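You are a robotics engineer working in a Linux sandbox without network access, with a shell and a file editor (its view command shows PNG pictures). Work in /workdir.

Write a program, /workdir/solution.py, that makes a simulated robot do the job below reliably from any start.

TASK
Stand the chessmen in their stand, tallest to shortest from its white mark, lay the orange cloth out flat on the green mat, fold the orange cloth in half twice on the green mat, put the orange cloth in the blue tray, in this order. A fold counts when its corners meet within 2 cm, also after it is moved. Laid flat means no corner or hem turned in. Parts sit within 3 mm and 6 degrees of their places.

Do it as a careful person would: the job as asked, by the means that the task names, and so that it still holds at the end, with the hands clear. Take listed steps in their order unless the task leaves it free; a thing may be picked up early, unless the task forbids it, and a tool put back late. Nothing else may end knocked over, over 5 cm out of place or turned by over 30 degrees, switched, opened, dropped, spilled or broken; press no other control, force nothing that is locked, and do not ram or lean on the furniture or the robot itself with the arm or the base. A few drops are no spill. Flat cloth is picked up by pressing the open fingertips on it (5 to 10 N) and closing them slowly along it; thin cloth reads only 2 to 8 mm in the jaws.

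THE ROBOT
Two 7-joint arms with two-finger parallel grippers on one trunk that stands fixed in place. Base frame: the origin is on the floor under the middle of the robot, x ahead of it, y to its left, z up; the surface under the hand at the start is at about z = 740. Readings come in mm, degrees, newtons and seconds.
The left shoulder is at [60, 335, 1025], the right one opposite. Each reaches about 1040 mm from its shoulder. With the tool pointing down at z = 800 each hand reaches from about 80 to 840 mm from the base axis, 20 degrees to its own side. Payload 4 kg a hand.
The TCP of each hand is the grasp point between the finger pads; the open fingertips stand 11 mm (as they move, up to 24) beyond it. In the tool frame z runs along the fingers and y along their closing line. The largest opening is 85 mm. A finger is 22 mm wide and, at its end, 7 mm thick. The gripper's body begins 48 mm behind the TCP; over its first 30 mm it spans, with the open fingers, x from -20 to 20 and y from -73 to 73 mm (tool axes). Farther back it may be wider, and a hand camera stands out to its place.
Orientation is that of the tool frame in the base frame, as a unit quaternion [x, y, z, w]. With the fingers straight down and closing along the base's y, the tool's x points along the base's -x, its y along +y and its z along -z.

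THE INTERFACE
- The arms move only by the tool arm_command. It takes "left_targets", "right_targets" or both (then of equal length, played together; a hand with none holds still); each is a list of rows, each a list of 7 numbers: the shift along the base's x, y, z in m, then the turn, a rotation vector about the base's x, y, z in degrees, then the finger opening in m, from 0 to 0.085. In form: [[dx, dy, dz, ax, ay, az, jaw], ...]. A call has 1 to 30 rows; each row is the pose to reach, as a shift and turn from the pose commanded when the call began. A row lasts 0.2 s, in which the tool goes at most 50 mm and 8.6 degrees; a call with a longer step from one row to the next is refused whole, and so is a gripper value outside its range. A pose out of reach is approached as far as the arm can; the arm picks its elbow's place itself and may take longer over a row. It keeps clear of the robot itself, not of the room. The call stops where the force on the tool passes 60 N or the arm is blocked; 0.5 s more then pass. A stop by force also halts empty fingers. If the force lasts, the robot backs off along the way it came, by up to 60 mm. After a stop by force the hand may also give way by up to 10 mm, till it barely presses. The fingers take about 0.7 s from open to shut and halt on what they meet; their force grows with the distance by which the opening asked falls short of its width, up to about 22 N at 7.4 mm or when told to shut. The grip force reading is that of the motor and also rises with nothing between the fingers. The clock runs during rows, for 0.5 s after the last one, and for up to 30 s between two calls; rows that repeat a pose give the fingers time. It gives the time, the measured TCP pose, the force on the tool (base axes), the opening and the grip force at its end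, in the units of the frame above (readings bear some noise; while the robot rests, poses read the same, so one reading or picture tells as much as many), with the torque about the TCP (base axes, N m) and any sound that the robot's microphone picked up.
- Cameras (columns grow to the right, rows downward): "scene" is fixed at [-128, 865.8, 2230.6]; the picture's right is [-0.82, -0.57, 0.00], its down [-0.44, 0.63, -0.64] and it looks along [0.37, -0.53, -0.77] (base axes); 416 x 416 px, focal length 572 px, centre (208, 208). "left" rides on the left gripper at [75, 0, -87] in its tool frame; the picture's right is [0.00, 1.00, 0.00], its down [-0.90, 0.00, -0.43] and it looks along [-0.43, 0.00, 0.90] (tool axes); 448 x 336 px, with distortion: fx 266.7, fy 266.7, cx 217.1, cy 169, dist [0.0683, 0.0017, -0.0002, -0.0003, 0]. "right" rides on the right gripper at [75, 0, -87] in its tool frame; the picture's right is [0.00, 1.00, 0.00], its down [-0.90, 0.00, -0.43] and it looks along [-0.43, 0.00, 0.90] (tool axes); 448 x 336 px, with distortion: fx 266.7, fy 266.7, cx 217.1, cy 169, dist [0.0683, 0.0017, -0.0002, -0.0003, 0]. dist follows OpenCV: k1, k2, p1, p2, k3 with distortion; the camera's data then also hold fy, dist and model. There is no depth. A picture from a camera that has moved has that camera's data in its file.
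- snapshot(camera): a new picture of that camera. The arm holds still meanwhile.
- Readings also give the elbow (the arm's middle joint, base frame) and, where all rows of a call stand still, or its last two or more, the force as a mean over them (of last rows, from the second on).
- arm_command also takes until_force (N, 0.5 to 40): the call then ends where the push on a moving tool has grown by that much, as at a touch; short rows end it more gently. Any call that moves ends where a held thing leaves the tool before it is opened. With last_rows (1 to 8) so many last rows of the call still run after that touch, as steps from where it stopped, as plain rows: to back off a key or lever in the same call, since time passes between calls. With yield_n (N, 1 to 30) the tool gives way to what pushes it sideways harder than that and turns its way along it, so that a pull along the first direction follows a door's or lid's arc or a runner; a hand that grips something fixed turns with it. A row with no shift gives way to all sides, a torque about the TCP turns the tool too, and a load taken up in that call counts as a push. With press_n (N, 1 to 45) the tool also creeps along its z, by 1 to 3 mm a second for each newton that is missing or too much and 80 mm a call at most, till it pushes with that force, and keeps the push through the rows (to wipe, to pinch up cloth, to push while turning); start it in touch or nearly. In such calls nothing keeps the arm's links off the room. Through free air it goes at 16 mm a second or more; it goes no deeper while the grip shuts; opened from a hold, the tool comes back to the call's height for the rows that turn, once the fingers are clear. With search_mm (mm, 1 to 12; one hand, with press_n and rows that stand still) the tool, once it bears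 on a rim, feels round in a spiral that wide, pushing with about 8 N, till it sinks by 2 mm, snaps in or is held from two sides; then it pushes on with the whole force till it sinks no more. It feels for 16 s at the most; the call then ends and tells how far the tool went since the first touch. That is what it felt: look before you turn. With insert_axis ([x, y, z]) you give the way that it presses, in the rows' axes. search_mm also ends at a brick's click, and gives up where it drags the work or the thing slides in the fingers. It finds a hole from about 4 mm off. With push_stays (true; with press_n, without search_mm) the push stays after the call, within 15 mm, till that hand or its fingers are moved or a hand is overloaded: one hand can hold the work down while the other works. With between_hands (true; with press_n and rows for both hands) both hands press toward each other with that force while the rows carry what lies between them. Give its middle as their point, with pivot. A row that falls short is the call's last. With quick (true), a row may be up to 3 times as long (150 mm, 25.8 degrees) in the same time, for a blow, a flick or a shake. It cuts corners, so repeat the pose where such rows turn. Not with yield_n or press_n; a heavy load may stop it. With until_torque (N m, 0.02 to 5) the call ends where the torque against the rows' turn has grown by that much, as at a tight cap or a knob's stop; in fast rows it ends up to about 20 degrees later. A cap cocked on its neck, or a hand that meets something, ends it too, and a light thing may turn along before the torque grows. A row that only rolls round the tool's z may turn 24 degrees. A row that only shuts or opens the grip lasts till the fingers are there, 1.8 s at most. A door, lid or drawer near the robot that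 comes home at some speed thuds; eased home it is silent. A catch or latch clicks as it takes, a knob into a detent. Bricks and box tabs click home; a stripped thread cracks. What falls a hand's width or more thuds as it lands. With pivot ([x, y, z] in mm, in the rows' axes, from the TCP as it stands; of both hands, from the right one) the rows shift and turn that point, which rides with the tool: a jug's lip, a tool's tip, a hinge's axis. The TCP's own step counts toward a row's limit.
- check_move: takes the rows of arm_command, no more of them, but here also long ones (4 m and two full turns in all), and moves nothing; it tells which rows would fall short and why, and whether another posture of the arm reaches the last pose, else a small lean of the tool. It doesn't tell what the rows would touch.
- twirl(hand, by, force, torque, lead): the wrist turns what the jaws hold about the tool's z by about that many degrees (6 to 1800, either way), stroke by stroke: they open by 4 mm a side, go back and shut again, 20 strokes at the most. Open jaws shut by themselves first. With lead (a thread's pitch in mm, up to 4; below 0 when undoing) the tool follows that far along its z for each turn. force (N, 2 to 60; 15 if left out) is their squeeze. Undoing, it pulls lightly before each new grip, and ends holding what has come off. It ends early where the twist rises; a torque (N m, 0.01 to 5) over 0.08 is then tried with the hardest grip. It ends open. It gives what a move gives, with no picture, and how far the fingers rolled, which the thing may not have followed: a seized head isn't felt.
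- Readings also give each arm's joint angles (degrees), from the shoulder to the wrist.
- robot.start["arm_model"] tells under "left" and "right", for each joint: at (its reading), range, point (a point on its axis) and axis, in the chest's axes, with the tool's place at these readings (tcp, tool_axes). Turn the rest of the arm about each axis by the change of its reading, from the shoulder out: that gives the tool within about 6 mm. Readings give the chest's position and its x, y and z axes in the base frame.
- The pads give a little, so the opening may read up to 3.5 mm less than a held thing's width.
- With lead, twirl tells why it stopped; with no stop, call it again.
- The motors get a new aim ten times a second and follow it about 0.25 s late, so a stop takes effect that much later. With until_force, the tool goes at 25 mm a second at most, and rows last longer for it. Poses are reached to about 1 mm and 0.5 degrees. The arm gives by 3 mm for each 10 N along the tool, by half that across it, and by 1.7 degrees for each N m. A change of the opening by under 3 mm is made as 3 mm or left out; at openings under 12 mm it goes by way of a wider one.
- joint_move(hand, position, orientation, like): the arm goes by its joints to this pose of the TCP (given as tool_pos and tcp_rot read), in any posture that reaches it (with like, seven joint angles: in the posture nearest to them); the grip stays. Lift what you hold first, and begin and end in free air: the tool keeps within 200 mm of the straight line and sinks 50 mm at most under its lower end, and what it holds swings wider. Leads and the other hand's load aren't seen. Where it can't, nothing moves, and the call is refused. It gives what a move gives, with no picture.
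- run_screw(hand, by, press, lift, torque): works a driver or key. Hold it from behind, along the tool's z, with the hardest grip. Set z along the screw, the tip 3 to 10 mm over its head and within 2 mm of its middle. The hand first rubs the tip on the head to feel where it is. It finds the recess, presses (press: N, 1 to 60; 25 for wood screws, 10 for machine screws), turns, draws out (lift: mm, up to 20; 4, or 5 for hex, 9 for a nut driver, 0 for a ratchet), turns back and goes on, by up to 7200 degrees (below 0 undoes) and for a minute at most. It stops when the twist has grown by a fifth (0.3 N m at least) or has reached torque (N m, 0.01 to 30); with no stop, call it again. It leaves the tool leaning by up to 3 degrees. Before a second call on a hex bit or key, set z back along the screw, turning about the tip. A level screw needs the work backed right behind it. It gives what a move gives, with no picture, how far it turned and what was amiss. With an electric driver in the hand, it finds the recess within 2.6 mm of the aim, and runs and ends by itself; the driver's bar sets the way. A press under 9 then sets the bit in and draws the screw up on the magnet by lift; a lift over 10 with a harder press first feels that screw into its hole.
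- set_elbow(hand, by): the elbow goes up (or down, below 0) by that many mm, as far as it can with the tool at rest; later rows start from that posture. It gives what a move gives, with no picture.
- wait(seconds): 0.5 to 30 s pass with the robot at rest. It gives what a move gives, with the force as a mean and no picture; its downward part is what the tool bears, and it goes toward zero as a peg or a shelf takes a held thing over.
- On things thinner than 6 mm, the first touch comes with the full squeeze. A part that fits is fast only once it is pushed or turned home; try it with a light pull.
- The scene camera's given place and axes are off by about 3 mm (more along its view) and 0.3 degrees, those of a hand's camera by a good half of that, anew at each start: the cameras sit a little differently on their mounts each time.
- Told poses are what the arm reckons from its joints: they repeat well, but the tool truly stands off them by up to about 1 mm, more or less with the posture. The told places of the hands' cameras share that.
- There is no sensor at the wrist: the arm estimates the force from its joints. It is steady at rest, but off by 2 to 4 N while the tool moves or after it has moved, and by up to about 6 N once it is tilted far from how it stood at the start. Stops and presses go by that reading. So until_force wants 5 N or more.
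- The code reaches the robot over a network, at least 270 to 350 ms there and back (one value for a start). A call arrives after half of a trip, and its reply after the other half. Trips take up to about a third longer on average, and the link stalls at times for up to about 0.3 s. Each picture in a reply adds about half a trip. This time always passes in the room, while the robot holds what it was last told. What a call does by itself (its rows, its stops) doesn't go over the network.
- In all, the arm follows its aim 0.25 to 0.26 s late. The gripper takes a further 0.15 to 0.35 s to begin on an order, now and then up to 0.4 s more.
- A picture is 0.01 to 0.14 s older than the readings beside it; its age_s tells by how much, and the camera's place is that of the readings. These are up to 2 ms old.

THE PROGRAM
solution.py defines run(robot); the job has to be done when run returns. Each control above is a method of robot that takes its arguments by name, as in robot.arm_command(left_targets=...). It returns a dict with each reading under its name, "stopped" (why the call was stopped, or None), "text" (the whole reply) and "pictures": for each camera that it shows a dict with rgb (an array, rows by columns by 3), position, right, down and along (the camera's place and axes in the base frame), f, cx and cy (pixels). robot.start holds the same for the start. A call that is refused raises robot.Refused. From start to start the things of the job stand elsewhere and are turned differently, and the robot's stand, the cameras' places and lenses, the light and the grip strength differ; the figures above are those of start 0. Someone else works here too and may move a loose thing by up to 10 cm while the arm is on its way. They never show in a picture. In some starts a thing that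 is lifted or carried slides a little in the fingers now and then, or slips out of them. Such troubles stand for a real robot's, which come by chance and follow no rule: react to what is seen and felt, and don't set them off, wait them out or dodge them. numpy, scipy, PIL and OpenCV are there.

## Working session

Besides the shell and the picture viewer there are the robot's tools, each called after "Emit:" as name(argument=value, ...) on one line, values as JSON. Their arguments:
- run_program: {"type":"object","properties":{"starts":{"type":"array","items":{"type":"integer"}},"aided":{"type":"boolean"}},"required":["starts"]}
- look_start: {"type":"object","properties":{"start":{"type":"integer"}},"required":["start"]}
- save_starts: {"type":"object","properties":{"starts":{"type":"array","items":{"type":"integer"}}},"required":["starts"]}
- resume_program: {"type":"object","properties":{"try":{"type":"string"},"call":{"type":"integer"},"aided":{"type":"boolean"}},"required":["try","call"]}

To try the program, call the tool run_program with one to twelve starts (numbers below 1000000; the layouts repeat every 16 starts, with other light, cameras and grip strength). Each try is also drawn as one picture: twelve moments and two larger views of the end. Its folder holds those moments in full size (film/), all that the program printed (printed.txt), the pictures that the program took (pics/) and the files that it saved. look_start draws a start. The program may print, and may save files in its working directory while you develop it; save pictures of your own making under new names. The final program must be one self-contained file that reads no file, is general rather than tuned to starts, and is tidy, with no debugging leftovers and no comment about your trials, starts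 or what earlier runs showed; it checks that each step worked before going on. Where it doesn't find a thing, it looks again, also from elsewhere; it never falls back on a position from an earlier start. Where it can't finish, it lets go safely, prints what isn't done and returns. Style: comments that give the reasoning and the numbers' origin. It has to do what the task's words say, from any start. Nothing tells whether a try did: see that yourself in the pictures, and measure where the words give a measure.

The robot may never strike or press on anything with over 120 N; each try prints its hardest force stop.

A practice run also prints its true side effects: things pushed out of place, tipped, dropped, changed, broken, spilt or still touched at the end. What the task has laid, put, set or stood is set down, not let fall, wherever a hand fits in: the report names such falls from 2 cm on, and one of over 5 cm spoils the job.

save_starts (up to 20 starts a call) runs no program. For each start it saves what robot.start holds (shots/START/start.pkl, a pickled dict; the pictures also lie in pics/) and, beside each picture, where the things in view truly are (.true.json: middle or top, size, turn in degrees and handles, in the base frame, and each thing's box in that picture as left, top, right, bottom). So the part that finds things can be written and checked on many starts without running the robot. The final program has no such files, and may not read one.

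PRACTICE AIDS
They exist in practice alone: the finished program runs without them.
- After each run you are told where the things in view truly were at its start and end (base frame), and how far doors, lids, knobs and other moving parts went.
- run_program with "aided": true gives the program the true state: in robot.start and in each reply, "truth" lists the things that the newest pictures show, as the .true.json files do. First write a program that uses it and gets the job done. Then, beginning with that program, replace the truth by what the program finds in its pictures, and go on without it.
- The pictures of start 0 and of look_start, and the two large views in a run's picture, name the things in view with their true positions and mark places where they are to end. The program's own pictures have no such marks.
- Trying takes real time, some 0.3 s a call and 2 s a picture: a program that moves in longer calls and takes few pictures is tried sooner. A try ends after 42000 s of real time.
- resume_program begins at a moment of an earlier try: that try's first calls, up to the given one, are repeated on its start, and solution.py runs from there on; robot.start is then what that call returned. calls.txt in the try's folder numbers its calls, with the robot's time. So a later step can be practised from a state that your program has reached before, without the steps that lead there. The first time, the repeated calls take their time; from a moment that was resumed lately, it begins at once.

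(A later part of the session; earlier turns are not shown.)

View /workdir/dev/v.png

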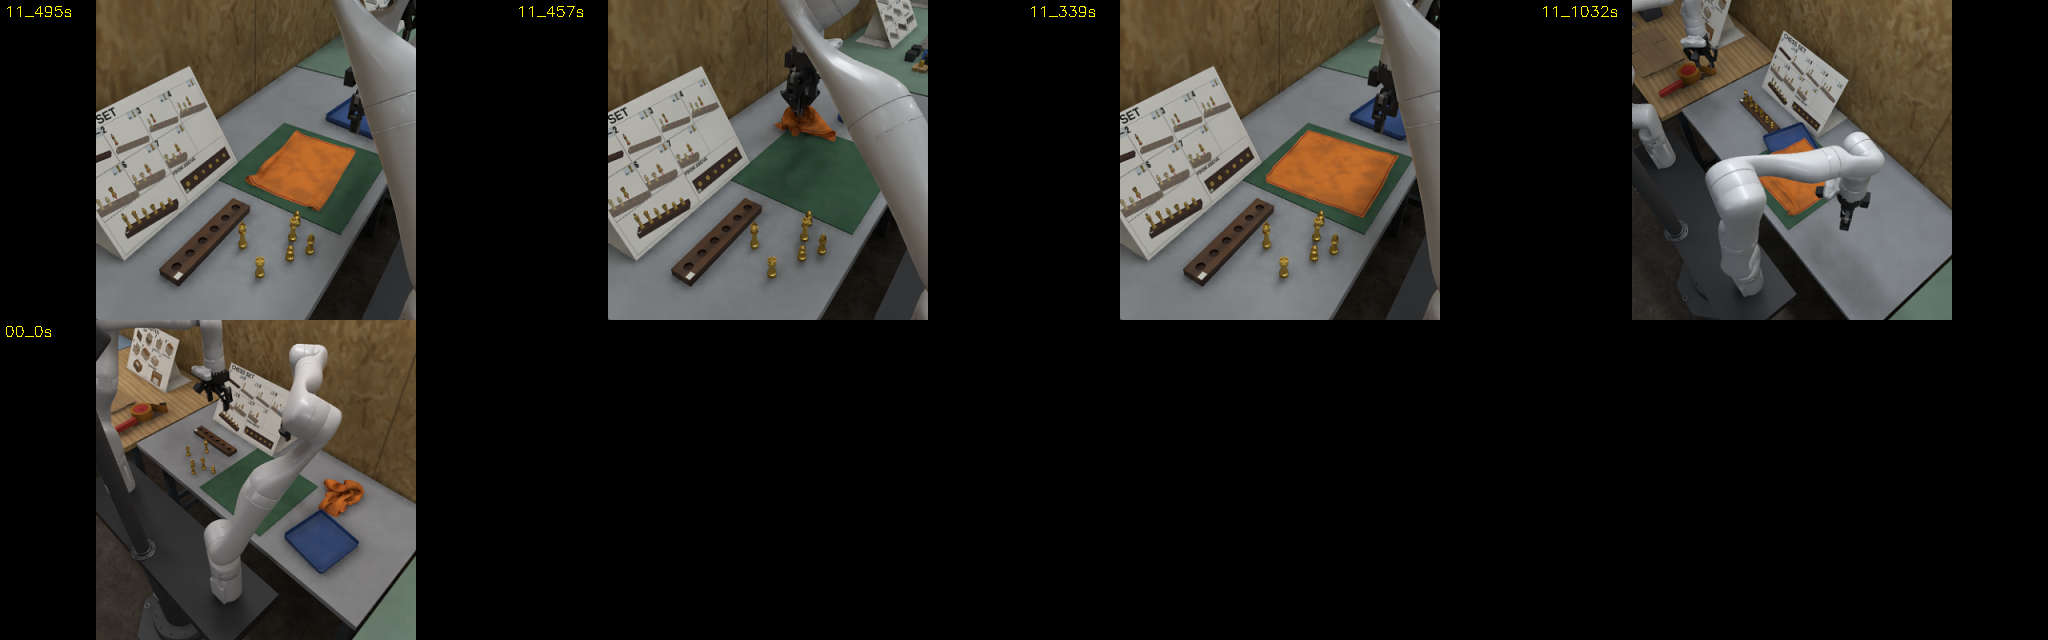

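```bash
cd /workdir && ls dev/parts && wc -l dev/parts/*.py && cat dev/parts/10_motion.py
```

```text
10_motion.py
20_camera.py
25_room.py
30_chess_sight.py
40_station.py
50_chess.py
60_cloth_sight.py
70_cloth_moves.py
80_spread.py
85_fold.py
base0.py
dbg.py
dbg2.py
e1.py
e2.py
e3.py
e4.py
e5.py
e6.py
e6a.py
e7.py
e8.py
e9.py
e9lib.py
e9r.py
e9x.py
e9y.py
exp1.py
r2.py
r3.py
run.py
   198 dev/parts/10_motion.py
   172 dev/parts/20_camera.py
    75 dev/parts/25_room.py
   280 dev/parts/30_chess_sight.py
    82 dev/parts/40_station.py
   330 dev/parts/50_chess.py
   203 dev/parts/60_cloth_sight.py
   238 dev/parts/70_cloth_moves.py
   191 dev/parts/80_spread.py
   250 dev/parts/85_fold.py
   166 dev/parts/base0.py
    16 dev/parts/dbg.py
    68 dev/parts/dbg2.py
    21 dev/parts/e1.py
    14 dev/parts/e2.py
    28 dev/parts/e3.py
    20 dev/parts/e4.py
     5 dev/parts/e5.py
     4 dev/parts/e6.py
    32 dev/parts/e6a.py
    16 dev/parts/e7.py
    14 dev/parts/e8.py
   196 dev/parts/e9.py
   131 dev/parts/e9lib.py
    65 dev/parts/e9r.py
    51 dev/parts/e9x.py
    63 dev/parts/e9y.py
     8 dev/parts/exp1.py
     5 dev/parts/r2.py
    13 dev/parts/r3.py
    26 dev/parts/run.py
  2981 total
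import math

import cv2
import numpy as np
from scipy import ndimage, optimize
from scipy.spatial.transform import Rotation

HANDS = ("left", "right")
SIDE = {"left": 1, "right": -1}             # sign of y on a hand's own side
OTHER = {"left": "right", "right": "left"}

# ---- The robot, from its description (mm, degrees, newtons)
SHOULDER = {"left": np.array([60.0, 335.0, 1025.0]), "right": np.array([60.0, -335.0, 1025.0])}
UPPER_ARM, FOREARM, WRIST_TO_TCP = 420.0, 315.0, 310.0      # lengths in the arm model
REACH = 726.0                               # shoulder to wrist, a little short of the straight arm
CAMERA_AT = np.array([75.0, 0.0, -87.0])    # a hand's camera in its tool frame
CAMERA_AXES = np.array([[0.0, 1.0, 0.0], [-0.903, 0.0, -0.43], [-0.43, 0.0, 0.903]]).T    # its right, down, along
DOWN = np.diag([-1.0, 1.0, -1.0])           # fingers down, camera toward the robot: yaw 0
OPEN = 85.0
TABLE = 740.0
WORK_AREA = ((200.0, -640.0), (960.0, 620.0))               # what the hands reach of the table


class GiveUp(Exception):
    """A step can't be finished; the text says what isn't done."""


def unit(v):
    v = np.asarray(v, float)
    return v / max(np.linalg.norm(v), 1e-9)


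def norm(v):
    return float(np.linalg.norm(v))


def heading(v):
    return math.degrees(math.atan2(v[1], v[0]))


def toward(degrees):
    return np.array([math.cos(math.radians(degrees)), math.sin(math.radians(degrees))])


def across(v):
    """v turned a quarter to the left."""
    return np.array([-v[1], v[0]])


def wrap(degrees, period=360.0):
    return (degrees + period / 2) % period - period / 2


def tip_length(jaw):
    """How far the fingertips stand beyond the TCP: they swing on an arc from 11 mm (open) to 24."""
    return 24.0 - 60.0 + math.sqrt(60.0 ** 2 - (jaw / 2 - 5.0) ** 2)


class Pose:
    """A hand's place, yaw (not wrapped), lean (the way the wrist leans, in degrees) and opening."""

    def __init__(self, p, yaw, lean=(0.0, 0.0), jaw=OPEN):
        self.p, self.yaw = np.array(p, float), float(yaw)
        self.lean, self.jaw = np.array(lean, float), float(jaw)

    def but(self, p=None, yaw=None, lean=None, jaw=None, by=(0.0, 0.0, 0.0)):
        return Pose((self.p if p is None else np.array(p, float)) + by, self.yaw if yaw is None else yaw,
                    self.lean if lean is None else lean, self.jaw if jaw is None else jaw)

    @property
    def axes(self):
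        tip = Rotation.from_rotvec([-self.lean[1], self.lean[0], 0.0], degrees=True)
        return (tip * Rotation.from_euler("z", self.yaw, degrees=True)).as_matrix() @ DOWN

    @property
    def wrist(self):
        return self.p - self.axes[:, 2] * WRIST_TO_TCP

    @property
    def tips(self):
        """The point between the fingertips, at the height of their lowest edge (a finger is 22 mm wide)."""
        axes = self.axes
        drop = 11.0 * abs(axes[2, 0]) + self.jaw / 2 * abs(axes[2, 1])
        return self.p + axes[:, 2] * tip_length(self.jaw) - [0.0, 0.0, drop]

    def with_tips(self, xy, z):
        return self.but(by=np.array([xy[0], xy[1], z]) - self.tips)


def yaw_range(hand, xy):
    """The last joint is at its end when the camera points back along the forearm: keep 12 degrees off that.
    The elbow stands outward, which turns the forearm inward by 10 degrees or more."""
    forearm = heading(np.asarray(xy[:2]) - SHOULDER[hand][:2]) - 10.0 * SIDE[hand]
    return (forearm + 12.0, forearm + 320.0) if hand == "left" else (forearm - 320.0, forearm - 12.0)


def yaws_closing_along(hand, xy, line):
    """The one or two yaws within the last joint's range at which the fingers close along that line."""
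    low, high = yaw_range(hand, xy)
    first = low + (heading(line) - 90.0 - low) % 180.0
    return [yaw for yaw in (first, first + 180.0) if yaw <= high]


def strain(hand, pose):
    """Above 0 where a pose is out of reach (mm), or bends the wrist too far back (5 to the degree)."""
    arm = pose.wrist - SHOULDER[hand]
    length = norm(arm)
    cosine = (length ** 2 + FOREARM ** 2 - UPPER_ARM ** 2) / (2 * length * FOREARM)
    # The forearm lies below the line to the wrist by up to that angle; by half of it with the elbow outward.
    rise = math.asin(arm[2] / length) - 0.5 * math.acos(np.clip(cosine, -1.0, 1.0))
    forearm = np.append(unit(arm[:2]) * math.cos(rise), math.sin(rise))
    bend = math.degrees(math.acos(np.clip(forearm @ pose.axes[:, 2], -1.0, 1.0)))
    return max(length - REACH, 5.0 * (bend - 110.0))


def in_reach(hand, pose, level_jaws=False, most=60):
    """The pose, leaned toward the shoulder as far as the reach needs; the fingertips keep their place.
    With level_jaws it leans only about the closing line, so that both fingers still touch a top."""
    way = unit((SHOULDER[hand] - pose.p)[:2])
    if level_jaws:
        side = toward(pose.yaw)
        way = side if side @ way > 0 else -side
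    tips, tried = pose.tips, []
    for angle in range(0, most + 1):
        leaned = pose.but(lean=pose.lean + way * angle).with_tips(tips[:2], tips[2])
        if strain(hand, leaned) <= 0:
            return leaned
        tried.append(leaned)
    return min(tried, key=lambda leaned: strain(hand, leaned))


class Arms:
    """Moves the hands along waypoints and keeps the newest readings."""

    def __init__(self, robot):
        self.robot = robot
        self.read = dict(robot.start)
        self.jaw = {hand: OPEN if self.width(hand) > 80 else self.width(hand) for hand in HANDS}

    def note(self, reply):
        self.read.update(reply)
        return reply["stopped"]

    def width(self, hand):
        return self.read[hand + "_width"]

    def force(self, hand):
        return np.array(self.read[hand + "_wrist_force"])

    def pose(self, hand):
        axes = Rotation.from_quat(self.read[hand + "_tcp_rot"]).as_matrix()
        up = -axes[:, 2]
        lean = unit(up[:2]) * math.degrees(math.acos(np.clip(up[2], -1.0, 1.0)))
        level = Pose((0, 0, 0), 0.0, lean).axes.T @ axes
        yaw = -heading(level[:2, 0])
        # The last joint reads 180 where the camera points back along the forearm: that unwraps the yaw.
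        forearm = heading(np.array(self.read[hand + "_tool_pos"]) - self.read[hand + "_elbow"])
        rough = forearm + SIDE[hand] * (180.0 - self.read[hand + "_joint angles"][6])
        return Pose(self.read[hand + "_tool_pos"], rough + wrap(yaw - rough), lean, self.jaw[hand])

    def follow(self, ways, step=45.0, rest=0, **options):
        """Plays {hand: [waypoints]} together, in rows of at most step mm and 8 degrees.
        Gives why it was stopped, or None."""
        poses = {hand: [self.pose(hand)] for hand in ways}
        for goals in zip(*ways.values()):
            pairs = [(poses[hand][-1], goal) for hand, goal in zip(ways, goals)]
            count = max(math.ceil(max(norm(b.p - a.p) / step, 1e-6,
                                      math.hypot(b.yaw - a.yaw, norm(b.lean - a.lean)) / 7.5)) for a, b in pairs)
            for hand, (a, b) in zip(ways, pairs):
                poses[hand] += [Pose(a.p + (b.p - a.p) * f, a.yaw + (b.yaw - a.yaw) * f,
                                     a.lean + (b.lean - a.lean) * f, b.jaw) for f in np.arange(1, count + 1) / count]
        poses = {hand: way[1:] + way[-1:] * rest for hand, way in poses.items()}
        # 22 rows turn by less than half a turn, so that a row's rotation vector is never ambiguous.
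        for first in range(0, len(next(iter(poses.values()))), 22):
            stopped = self.play({hand: [self.pose(hand)] + way[first:first + 22] for hand, way in poses.items()},
                                **options)
            if stopped:
                return stopped
        return None

    def play(self, ways, **options):
        """One call, a row to each pose after the first, which stands for the pose that is commanded now."""
        rows = {hand + "_targets": [
            [*(pose.p - way[0].p) / 1000, *Rotation.from_matrix(pose.axes @ way[0].axes.T).as_rotvec(degrees=True),
             pose.jaw / 1000] for pose in way[1:]] for hand, way in ways.items()}
        self.jaw.update({hand: way[-1].jaw for hand, way in ways.items()})
        return self.note(self.robot.arm_command(**rows, **options))

    def move(self, hand, *way, **options):
        return self.follow({hand: list(way)}, **options)

    def shift(self, steps, **options):
        """Plain rows {hand: [(dx, dy, dz, opening)]} in mm from the commanded pose, which keeps a push up."""
        rows = {hand + "_targets": [[x / 1000, y / 1000, z / 1000, 0.0, 0.0, 0.0, jaw / 1000] for x, y, z, jaw in way]
                for hand, way in steps.items()}
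        for hand, way in steps.items():
            self.jaw[hand] = way[-1][3]
        return self.note(self.robot.arm_command(**rows, **options))
```

```bash
cd /workdir && cat dev/parts/85_fold.py && cat dev/parts/run.py dev/parts/dbg2.py dev/parts/r3.py dev/mk.sh
```

```text
# ---- Steps 3 and 4: the folds, and the way into the tray

class Folding:
    """For each fold, both hands lift the cloth by its middle line, so that the halves hang alike, and lay it down
    with that crease ahead. The first crease ends far from the robot, the second on the right."""
    HALF = CLOTH_SIDE / 2
    # The way down: how far before its end, the fingertips' height, and the wrists' forward lean. 132 mm hang below
    # the fingers. The hems brush the mat first, which turns both halves back; the lean lays the crease flat.
    DESCENT = ((200.0, 138.0, 0.0), (150.0, 120.0, 5.0), (100.0, 90.0, 20.0), (60.0, 52.0, 35.0), (30.0, 26.0, 45.0),
               (0.0, 12.0, 45.0))
    CREASE_IN = 3.0
    OVERLAP = 6.5                           # of a pad on the lower layer's hem: enough to hold it by

    def __init__(self, work):
        self.work, self.at = work, work.at

    def look_at(self, frame):
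        self.at.go_home("left")
        cloth = self.work.scan("right", frame.middle - (105.0, 170.0), frame.middle + (95.0, 170.0))
        if cloth.cut_off:
            raise LookAgain("the cloth isn't where it was laid")
        return Folded(cloth, frame.turn)

    def plan(self, hand, xy, camera_way, jaw, other=None):
        pose, cost = self.work.plan_touch(hand, xy, camera_way, jaw, {0: 0.0}, other)
        LOG("plan", hand, xy, cost)
        if cost > 15.0:
            raise LookAgain("there is no room for the hand")
        return pose

    def withdraw(self, *hands):
        """Opens just enough, and draws the leaning fingers back along themselves."""
        self.at.shift({hand: [(*self.at.pose(hand).axes[:, 2] * -back, 22.0) for back in (0, 0, 0, 10, 25, 40, 70)]
                       for hand in hands})

    def drape(self, poses, ends, way):
        """Lifts the pinched middle line and lays it, going that way, till the fingertips are at those ends."""
        work = self.work
        lifted = {hand: self.at.pose(hand) for hand in HANDS}
        work.carry({hand: [in_reach(hand, pose.with_tips(pose.tips[:2], MAT_TOP + 150.0))]
                    for hand, pose in lifted.items()}, step=25.0, rest=1)
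        TT(work, "UP", "right")  # DEBUG
        ways = {hand: [in_reach(hand, pose.but(lean=pose.lean + way * lean, jaw=0.0)
                                .with_tips(ends[hand] - way * back, MAT_TOP + height))
                       for back, height, lean in self.DESCENT] for hand, pose in poses.items()}
        work.carry({hand: way[:1] for hand, way in ways.items()}, step=20.0, rest=3)
        work.carry({hand: way[1:] for hand, way in ways.items()}, step=20.0, rest=1)
        TT(work, "DOWN", "right")  # DEBUG
        self.withdraw(*HANDS)
        TT(work, "LET GO", "right")  # DEBUG

    def once(self, flat):
        work, mat = self.work, self.at.mat
        edges = dict(zip(HANDS, (flat.tips[:2].mean(axis=0), flat.tips[2:].mean(axis=0))))
        line, span = unit(edges["left"] - edges["right"]), norm(edges["left"] - edges["right"]) - 2 * Outline.HOLD
        poses = {hand: self.plan(hand, edges[hand] - SIDE[hand] * line * Outline.HOLD, SIDE[hand] * line,
                                 work.PINCH_JAW, self.at.home(OTHER[hand])) for hand in HANDS}
        work.hover(poses)
        work.pinch(poses)
        # On the mat's near half, the second fold is in both hands' reach and clear of the leaflet.
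        frame = Frame(mat.out((-45.0, -7.0)), mat.turn)
        turned = {hand: pose.but(yaw=pose.yaw + mat.turn + 90.0 - heading(line), lean=(0.0, 0.0))
                  for hand, pose in poses.items()}
        self.drape(turned, {hand: frame.out((65.0, SIDE[hand] * span / 2)) for hand in HANDS}, toward(mat.turn))
        half = self.look_at(frame)
        self.judge(half, (-1, 1), (-1, -1))  # DEBUG
        if not half.is_plain((self.HALF, CLOTH_SIDE)):
            raise LookAgain("the first fold isn't neat")
        return half

    def judge(self, folded, *which):  # DEBUG
        for x, y in which:  # DEBUG
            corner = folded.corner(x, y)  # DEBUG
            try: top = folded.cloth.top_corner(corner, 40.0)  # DEBUG
            except LookAgain: top = None  # DEBUG
            LOG("JUDGE", corner.tip, top, folded.size, folded.frame.turn, TC(self.at))  # DEBUG

    def draw_back(self, crease, way, by):
        """Draws the top layer toward the crease by about that much, into a pleat. The far finger holds the cloth
        in place meanwhile: the hand follows the closing jaws by half their way."""
        work = self.work
        pose = self.plan("right", crease - way * 36.0, across(way), 50.0, self.at.home("left"))
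        work.hover({"right": pose})
        work.press({"right": pose}, 8.0)
        drawn = np.arange(4.0, by + 1.0, 4.0)
        self.at.shift({"right": [(*way * (part - lag) / 2, 0.0, 50.0 - part) for part in drawn for lag in (4.0, 0.0)]},
                      press_n=8.0)
        self.at.shift({"right": [(0.0, 0.0, 5.0, 50.0 - drawn[-1])] * 2 + [(0.0, 0.0, z, 50.0) for z in (5, 5, 30, 60)]})
        TT(work, "BACK", "right")  # DEBUG
        work.go({"right": [in_reach("right", Pose((*crease + (30.0, -170.0), 930.0), pose.yaw - 90.0, jaw=50.0))]})

    def bared_hem(self, hem):
        """The middle of the lower layer's hem, from close by, and how much of that layer is bare where the pads
        will stand. hem is a frame at that middle, its first axis pointing into the cloth."""
        pose = self.plan("left", hem.out((-20.0, 0.0)), -toward(hem.turn), 44.0)
        self.work.hover({"left": pose})
        self.work.go({"left": [pose.but(by=UP * 30.0)]}, rest=1)
        picture = self.at.look("left")
        close = ClothMap([picture], hem.middle - (50.0, 100.0), hem.middle + (70.0, 100.0))
        MAP(self.work, close, "hem", [picture])
        depth, aside = np.moveaxis(hem.within(close.grid.xy), -1, 0)
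        edges, tops = [], []
        for side in (-1, 1):
            strip = (abs(aside - side * 23.0) < 7.0) & (depth < 45.0)
            if not (strip & close.cloth).any() or not (strip & (close.stripe > 0.4)).any():
                raise LookAgain("the hem isn't where it was")
            edges.append(np.percentile(depth[strip & close.cloth], 1.0) - 3.0)        # the map trims it by 3 mm
            tops.append(np.percentile(depth[strip & (close.stripe > 0.4)], 85.0) - HEM)
        LOG("BARED", edges, tops)
        return Frame(hem.out((np.mean(edges), 0.0)), hem.turn), min(tops) - np.mean(edges)

    def take_lower_hem(self, hem, crease):
        """A pinch takes the top layer only, and the lower one would fall open. So its hem is bared first; held
        there by the left hand, it bears the top layer like a saddle."""
        work, way, by = self.work, toward(hem.turn), 24.0
        for _ in range(4):
            if by:
                self.at.go_home("left")
                self.draw_back(crease, way, by)
            hem, bare = self.bared_hem(hem)
            by = 12.0 if bare < self.OVERLAP + 2.0 else 0.0
            if by:
                continue
            pose = self.plan("left", hem.out((self.OVERLAP - 11.0, 0.0)), -way, 44.0)
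            work.go({"left": [pose.but(by=UP * 20.0)]}, rest=1)
            work.press({"left": pose}, 7.0)
            self.at.shift({"left": [(0, 0, 0, jaw) for jaw in (36.0, 26.0, 14.0, 0.0, 0.0, 0.0)]}, press_n=7.0)
            self.at.shift({"left": [(0, 0, z, 0.0) for z in (3.0, 3.0, 6.0, 6.0)]})
            TT(work, "PINCHED H", "left")  # DEBUG
            if self.at.width("left") > 1.4:
                return
            work.go({"left": [pose.but(by=UP * 30.0)]}, rest=3)
        raise LookAgain("the lower layer's hem wasn't taken")

    def twice(self, half):
        work, mat, way = self.work, self.at.mat, toward(half.frame.turn)
        hem, crease = ((half.corner(x, 1).tip + half.corner(x, -1).tip) / 2 for x in (-1, 1))
        self.take_lower_hem(Frame(hem, half.frame.turn), crease)
        # The hands stand 140 mm apart: the left one leans away to make room for the right one.
        left = self.at.pose("left")
        left = left.but(lean=-way * 18.0).with_tips(left.tips[:2], MAT_TOP + 5.0)
        work.carry({"left": [left]})
        right = self.plan("right", crease - way * self.CREASE_IN, way, work.PINCH_JAW)
        work.hover({"right": right})
        work.pinch({"right": right})
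        TT(work, "PINCHED C", "right")  # DEBUG
        # Both hands reach best about 60 mm right of the robot's middle; the packet has to end on the mat.
        onward = np.clip(crease[1] + 60.0, *half.frame.within(crease)[1] - half.frame.within(mat.middle)[1] + (20.0, 55.0))
        poses = {"left": left, "right": right}
        self.drape(poses, {hand: pose.tips[:2] - across(way) * onward for hand, pose in poses.items()}, -across(way))
        work.go({hand: [in_reach(hand, self.at.pose(hand).but(lean=pose.lean, by=(0.0, 120.0 * SIDE[hand], 120.0)))]
                 for hand, pose in poses.items()})
        packet = self.look_at(Frame(half.frame.out((0.0, 65.0 - onward)), half.frame.turn))
        self.judge(packet, (-1, 1))  # DEBUG
        if not packet.is_plain(self.HALF):
            raise LookAgain("the second fold isn't neat")
        return packet

    def close_up(self, xy, height):  # DEBUG
        for yaw in (0.0, -90.0):  # DEBUG
            pose = in_reach("right", Pose((0, 0, 0), np.clip(yaw, *yaw_range("right", xy))).with_tips(xy + toward(yaw) * 35.0, MAT_TOP + height))  # DEBUG
            self.work.hover({"right": pose}); self.work.go({"right": [pose]}, rest=1); picture = self.at.look("right")  # DEBUG
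            MAP(self.work, ClothMap([picture], xy - 70.0, xy + 70.0), "stack", [picture])  # DEBUG
        self.work.rise("right")  # DEBUG

    def find_tray(self):
        for turn in range(3):
            near = [(*self.work.tray.middle + (-40.0, 0.0), 0.0)] if self.work.tray and not turn else None
            tray = find_flat(self.at.survey("right", turn, near), blue, TRAY_RIM - 5.0, TRAY_SIZE)
            if tray is not None:
                self.work.tray = tray
                return tray
        raise GiveUp("the blue tray isn't in view")

    def scoop(self, corner):
        """Gathers 40 mm of the packet's closed corner with the right hand. The inner finger stands still on the four
        layers (3.5 mm), and the outer one sweeps over the mat: the hand is tilted so that both touch."""
        work, inward = self.work, corner.inward
        upright = self.plan("right", corner.inside(15.0), -across(inward), 50.0)

        def stance(jaw):
            tilt = min(math.asin(3.5 / (jaw + 7.0)), 0.1)
            pose = upright.but(lean=upright.lean - inward * math.degrees(tilt), jaw=jaw)
            return pose.with_tips(corner.inside(40.0 - jaw / 2), MAT_TOP + 3.5 - jaw * math.sin(tilt))

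        way = [stance(50.0)]
        for jaw in np.arange(46.0, 13.0, -4.0):
            way += [way[-1].but(jaw=jaw), stance(jaw)]
        work.hover({"right": way[0]})
        work.press({"right": way[0]}, 10.0)
        self.at.play({"right": way}, press_n=10.0)
        self.at.shift({"right": [(0, 0, 0, 0.0)] * 3}, press_n=10.0)
        self.at.shift({"right": [(*inward * 0.6 * z, z, 0.0) for z in (3.0, 3.0, 8.0, 16.0, 28.0)]})
        TT(work, "PINCHED3", "right")  # DEBUG
        return upright.yaw

    def tow(self, corner, yaw, tray):
        """Draws the packet by that corner like a trailer, over the tray's far left corner and along its diagonal.
        Its rear, 115 mm behind the fingertips, runs on a curve and then straight; the hand keeps ahead of it."""
        work, start, end = self.work, -corner.inward, toward(max(tray.turn, -12.0) - 135.0)
        first, last = corner.inside(150.0), tray.middle - end * 135.0
        arm = norm(last - first) * 0.4
        handles = np.array([first, first + start * arm, last - end * arm, last])
        stations = []
        for t in np.linspace(0.0, 1.0, 9)[1:]:
            rear = np.array([(1 - t) ** 3, 3 * t * (1 - t) ** 2, 3 * t * t * (1 - t), t ** 3]) @ handles
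            way = unit(np.array([(1 - t) ** 2, 2 * t * (1 - t), t * t]) @ np.diff(handles, axis=0))
            stations.append((rear + way * 125.0, 110.0 if t < 1 else 75.0, way))
        stations += [(tray.middle + end * ahead, height, end) for ahead, height in ((48.0, 34.0), (78.0, 14.0))]
        poses = [work.carrying("right", xy, height, yaw + wrap(heading(way) - heading(start)), way * 30.0)
                 for xy, height, way in stations]
        work.carry({"right": poses[:5]}, step=20.0)
        TT(work, "OVER3", "right")  # DEBUG
        work.carry({"right": poses[5:]}, step=15.0, rest=1)
        TT(work, "DOWN3", "right")  # DEBUG
        self.withdraw("right")
        TT(work, "LET GO3", "right")  # DEBUG

    def lower_in(self, corner, yaw, tray):
        """Lifts the packet by that corner and lays it along the tray's diagonal. 175 mm hang below the fingers:
        the open corners brush the rim first, which turns them all back."""
        work, way = self.work, toward(tray.turn - 45.0)
        held, turned = self.at.pose("right").tips[:2], yaw + heading(way) - heading(-corner.inward)
        work.carry({"right": [work.carrying("right", held + corner.inward * back, height, yaw)
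                              for back, height in ((10.0, 80.0), (50.0, 150.0), (90.0, 205.0))]}, step=20.0)
        poses = [work.carrying("right", tray.middle + way * ahead, height, turned, way * lean) for ahead, height, lean in
                 ((-190.0, 205.0, 0.0), (-170.0, 185.0, 0.0), (-90.0, 160.0, 10.0), (-20.0, 115.0, 20.0),
                  (40.0, 55.0, 30.0), (78.0, 14.0, 30.0))]
        work.carry({"right": poses[:1]}, step=20.0, rest=3)
        TT(work, "OVER3 hang", "right")  # DEBUG
        work.carry({"right": poses[1:]}, step=15.0, rest=1)
        TT(work, "DOWN3", "right")  # DEBUG
        self.withdraw("right")
        TT(work, "LET GO3", "right")  # DEBUG

    def pack(self, packet):
        """All four layers meet at the closed corner: drawn from there, they keep their places on each other."""
        tray, corner = self.find_tray(), packet.corner(1, -1)
        LOG("tray", tray.middle, tray.turn)
        hang = round(abs(self.at.robot.start["right_joint angles"][0]) * 10) % 3 > 0
        (self.lower_in if hang else self.tow)(corner, self.scoop(corner), tray)
        packet = self.look_at(tray)
        self.judge(packet, (-1 if hang else 1, 1))  # DEBUG
        self.close_up(packet.corner(-1 if hang else 1, 1).tip, 50.0)  # DEBUG
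        inside = tray.within(packet.cloth.points)
        LOG("IN TRAY", inside.min(axis=0), inside.max(axis=0), packet.frame.turn - tray.turn)
        if not packet.is_plain(self.HALF) or abs(inside).max() > TRAY_SIZE / 2 + 4.0:
            raise LookAgain("the cloth doesn't lie folded in the tray")
def run(robot):
    at=Station(robot)
    at.get_bearings()
    chess=Chess(at)
    try: chess.run(); print('chess',at.read['clock'])
    except GiveUp as e: print(e)
    w=ClothWork(at,chess.obstacles())
    class Stop(Exception): pass
    old=w.scan
    def scan(*a):
        m=old(*a)
        if at.read['clock']>LIMIT: raise Stop
        return m
    w.scan=scan
    f=Folding(w)
    try:
        for _ in range(4):
            flat=Spreading(w).run(); print('flat',at.read['clock']); LOG('FLAT')
            try:
                f.pack(f.twice(f.once(flat))); print('DONE',at.read['clock']); break
            except LookAgain as why:
                print(why,at.read['clock']); LOG('FOLD FAILED',why); w.put_down()
                if ONCE: break
    except Stop: print('time')
    at.go_home(*HANDS)
LIMIT,ONCE=1100,True

import re,pickle
np.set_printoptions(precision=1,suppress=True,linewidth=250)
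LOGF=open('log.txt','w')
def fmt(v):
    if isinstance(v,(float,np.floating)): return '%.2f'%v
    if isinstance(v,(list,tuple)): return '['+' '.join(fmt(x) for x in v)+']'
    return re.sub(r'\s+',' ',str(v)).replace('[ ','[')
def LOG(*a): print(*[fmt(x) for x in a],file=LOGF,flush=True)
def NOTES(r):
    for l in r['text'].split('\n'):
        if not l.startswith(('left_','right_','chest','clock','taken')) and 'joints allow' not in l and 'as much as was asked' not in l: LOG('    >',l[:200])
def TRUE(a,tag,name,*v):
    r=a.read; h='left'
    t=[(np.array(x['centre']),x['tilt'] if 'brass' in x['name'] else x['yaw']) for x in r.get('truth',[]) if ('brass' in x['name'] and name in x['name']) or 'stand' in x['name']]
    LOG(tag,name,'t%.0f'%r['clock'],np.array(r[h+'_tool_pos']),'w%s'%r[h+'_width'],*v,'|',t)
    NOTES(r)
def TCLOTH(a):
    t=[x for x in a.read.get('truth',[]) if 'cloth' in x['name']]
    return t[0] if t else None
def STATE(w,tag,*hands):
    r=w.at.read; c=TCLOTH(w.at)
    LOG('  ',tag,'t%.0f'%r['clock'],*[x for h in hands for x in (h[0],np.array(r[h+'_tool_pos']).round().astype(int),'y%.0f l%.0f'%(w.at.pose(h).yaw,norm(w.at.pose(h).lean)),'F',np.array(r[h+'_wrist_force']),'w%s'%r[h+'_width'])])
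    NOTES(r)
NMAP=[0]
def MAP(w,m,tag,pictures=None):
    c=TCLOTH(w.at); cs=m.corners(); NMAP[0]+=1
    a=np.ascontiguousarray(m.rgb.copy())
    px=lambda p:tuple(int(round(v)) for v in (np.array(p[:2])-m.grid.low)[::-1])
    for k in cs:
        if k.score>0.3:
            for h in k.hems: cv2.line(a,px(k.tip),px(k.tip+h*22),(0,255,0) if k.free else (0,255,255),1)
            cv2.putText(a,'%.2f'%k.score,px(k.tip+[-4,4]),0,0.45,(255,255,255),1)
    T=np.array(c['own_corners']) if c else None
    for t in (T if c else []): cv2.circle(a,px(t),4,(255,0,255),1)
    cv2.putText(a,'%d %s t%.0f o%.2f'%(NMAP[0],tag,w.at.read['clock'],m.openness),(3,a.shape[0]-6),0,0.5,(255,255,0),1)
    cv2.imwrite('map_%03d_%s.jpg'%(NMAP[0],tag),np.clip(a,0,255).astype(np.uint8)[...,::-1],[1,90])
    if pictures: pickle.dump(dict(pics=[dict(p.__dict__,rgb=np.float16(p.rgb),soft=None,brass=None,free=np.uint8(p.free)) for p in pictures],low=m.grid.low,shape=m.cloth.shape,truth=c,mat=w.at.mat.middle),open('map_%03d_%s.pkl'%(NMAP[0],tag),'wb'))
    LOG('MAP',NMAP[0],tag,'t%.0f'%w.at.read['clock'],'open',m.openness,[(k.tip.round().astype(int),k.score,'F' if k.free else '', ('e%.0f'%np.linalg.norm(T[:,:2]-k.tip,axis=1).min()) if c else '') for k in cs[:5]],'|',c and (T.round().astype(int),c['top_z'],c['lies_open']))
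def TC(a,ref=None):
    c=TCLOTH(a)
    if not c: return None
    T=np.array(c['own_corners']); D=np.linalg.norm(T[:,None,:2]-T[None,:,:2],axis=-1)
    return (T.round().astype(int),"top",c["top_z"],"max",D.max(),"pairs",np.sort(D,1)[:,1].max())+(((T-T[np.argmin(T[:,2])]).round().astype(int),) if D.max()<60 else ())
def setup(robot):
    at=Station(robot); at.gains={h:np.array([1.15,1.2,1.25]) for h in HANDS}
    at.shoot('scene'); T=at.read['truth']
    get=lambda n,k:[t for t in T if n in t['name'] and k in t]
    mat=get('green mat','top')[0]['top'][:2]
    at.mat=Frame(mat,0.0); at.leaflet=Frame((mat[0]+178,mat[1]+300),0.0)
    pts=[leaflet_points(at.leaflet)]
    for t in get('stand','centre'):
        pts.append(Frame(t['centre'][:2],t['yaw']).out(np.moveaxis(np.mgrid[-130:131:10,-26:27:13,760:761],0,-1).reshape(-1,3)))
    for t in get('brass','centre'):
        pts.append(np.array([[t['centre'][0]+a,t['centre'][1]+b,z] for a in(-10,10) for b in(-10,10) for z in np.arange(760,2*t['centre'][2]-752,10)]))
    w=ClothWork(at,np.concatenate([p for p in pts if len(p)]))
    tr=get('tray','centre'); w.tray=Frame(tr[0]['centre'][:2],wrap(tr[0]['yaw'],90.0)) if tr else Frame((mat[0]-60,mat[1]-340),0.0)
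    LOG('setup',mat,w.tray.middle,w.tray.turn,len(w.fixed))
    at.go_home('left')
    at.move('right',in_reach('right',Pose((mat[0]-80,mat[1]-120,1040),0,jaw=at.jaw['right'])))
    at.gains={h:white_balance([at.shoot('right')]) for h in HANDS}
    return at,w
def TT(w,tag,hand=None):
    at=w.at; hand=hand or min(HANDS,key=lambda h:at.pose(h).p[2])
    at.shoot(hand); c=TCLOTH(at)
    if c is None: at.shoot('scene')
    LOG(tag,'c%d'%CALLS(at),at.width('left'),at.width('right'),TC(at))
def CALLS(at): return round(at.read['clock'])
def run(robot):
    at,w=setup(robot); f=Folding(w)
    half=f.look_at(Frame(at.mat.out((-40.0,-7.0)),0.0))
    try:
        p=f.twice(half); C=p.corner(1,-1); yaw=f.scoop(C)
        h0=heading(-C.inward); c=at.pose('right').tips[:2]+C.inward*100
        def st(h,r=115): return w.carrying('right',c+toward(h)*r,40.0,yaw+h-h0,toward(h)*30)
        w.carry({'right':[st(h0,140)]},step=10.0); c=c+toward(h0)*25
        for k,step in enumerate((20.0,6.0,6.0)):
            w.carry({'right':[st(h0-30*k-a) for a in (10,20,30)]},step=step,rest=1); at.shoot('right')
            T=np.array(TCLOTH(at)['own_corners'])[:,:2].mean(axis=0); t=at.pose('right').tips[:2]
            LOG('PIVOT',h0-30*k-30,heading(t-T),norm(t-T),T,TC(at)[3:])
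    except LookAgain as why: print(why); LOG('FAILED',why)
#!/bin/bash
cd /workdir/dev/parts; cat [0-9][0-9]_*.py dbg2.py ${1:-run.py} > /workdir/solution.py; python3 -c "import ast;ast.parse(open('/workdir/solution.py').read())"
```

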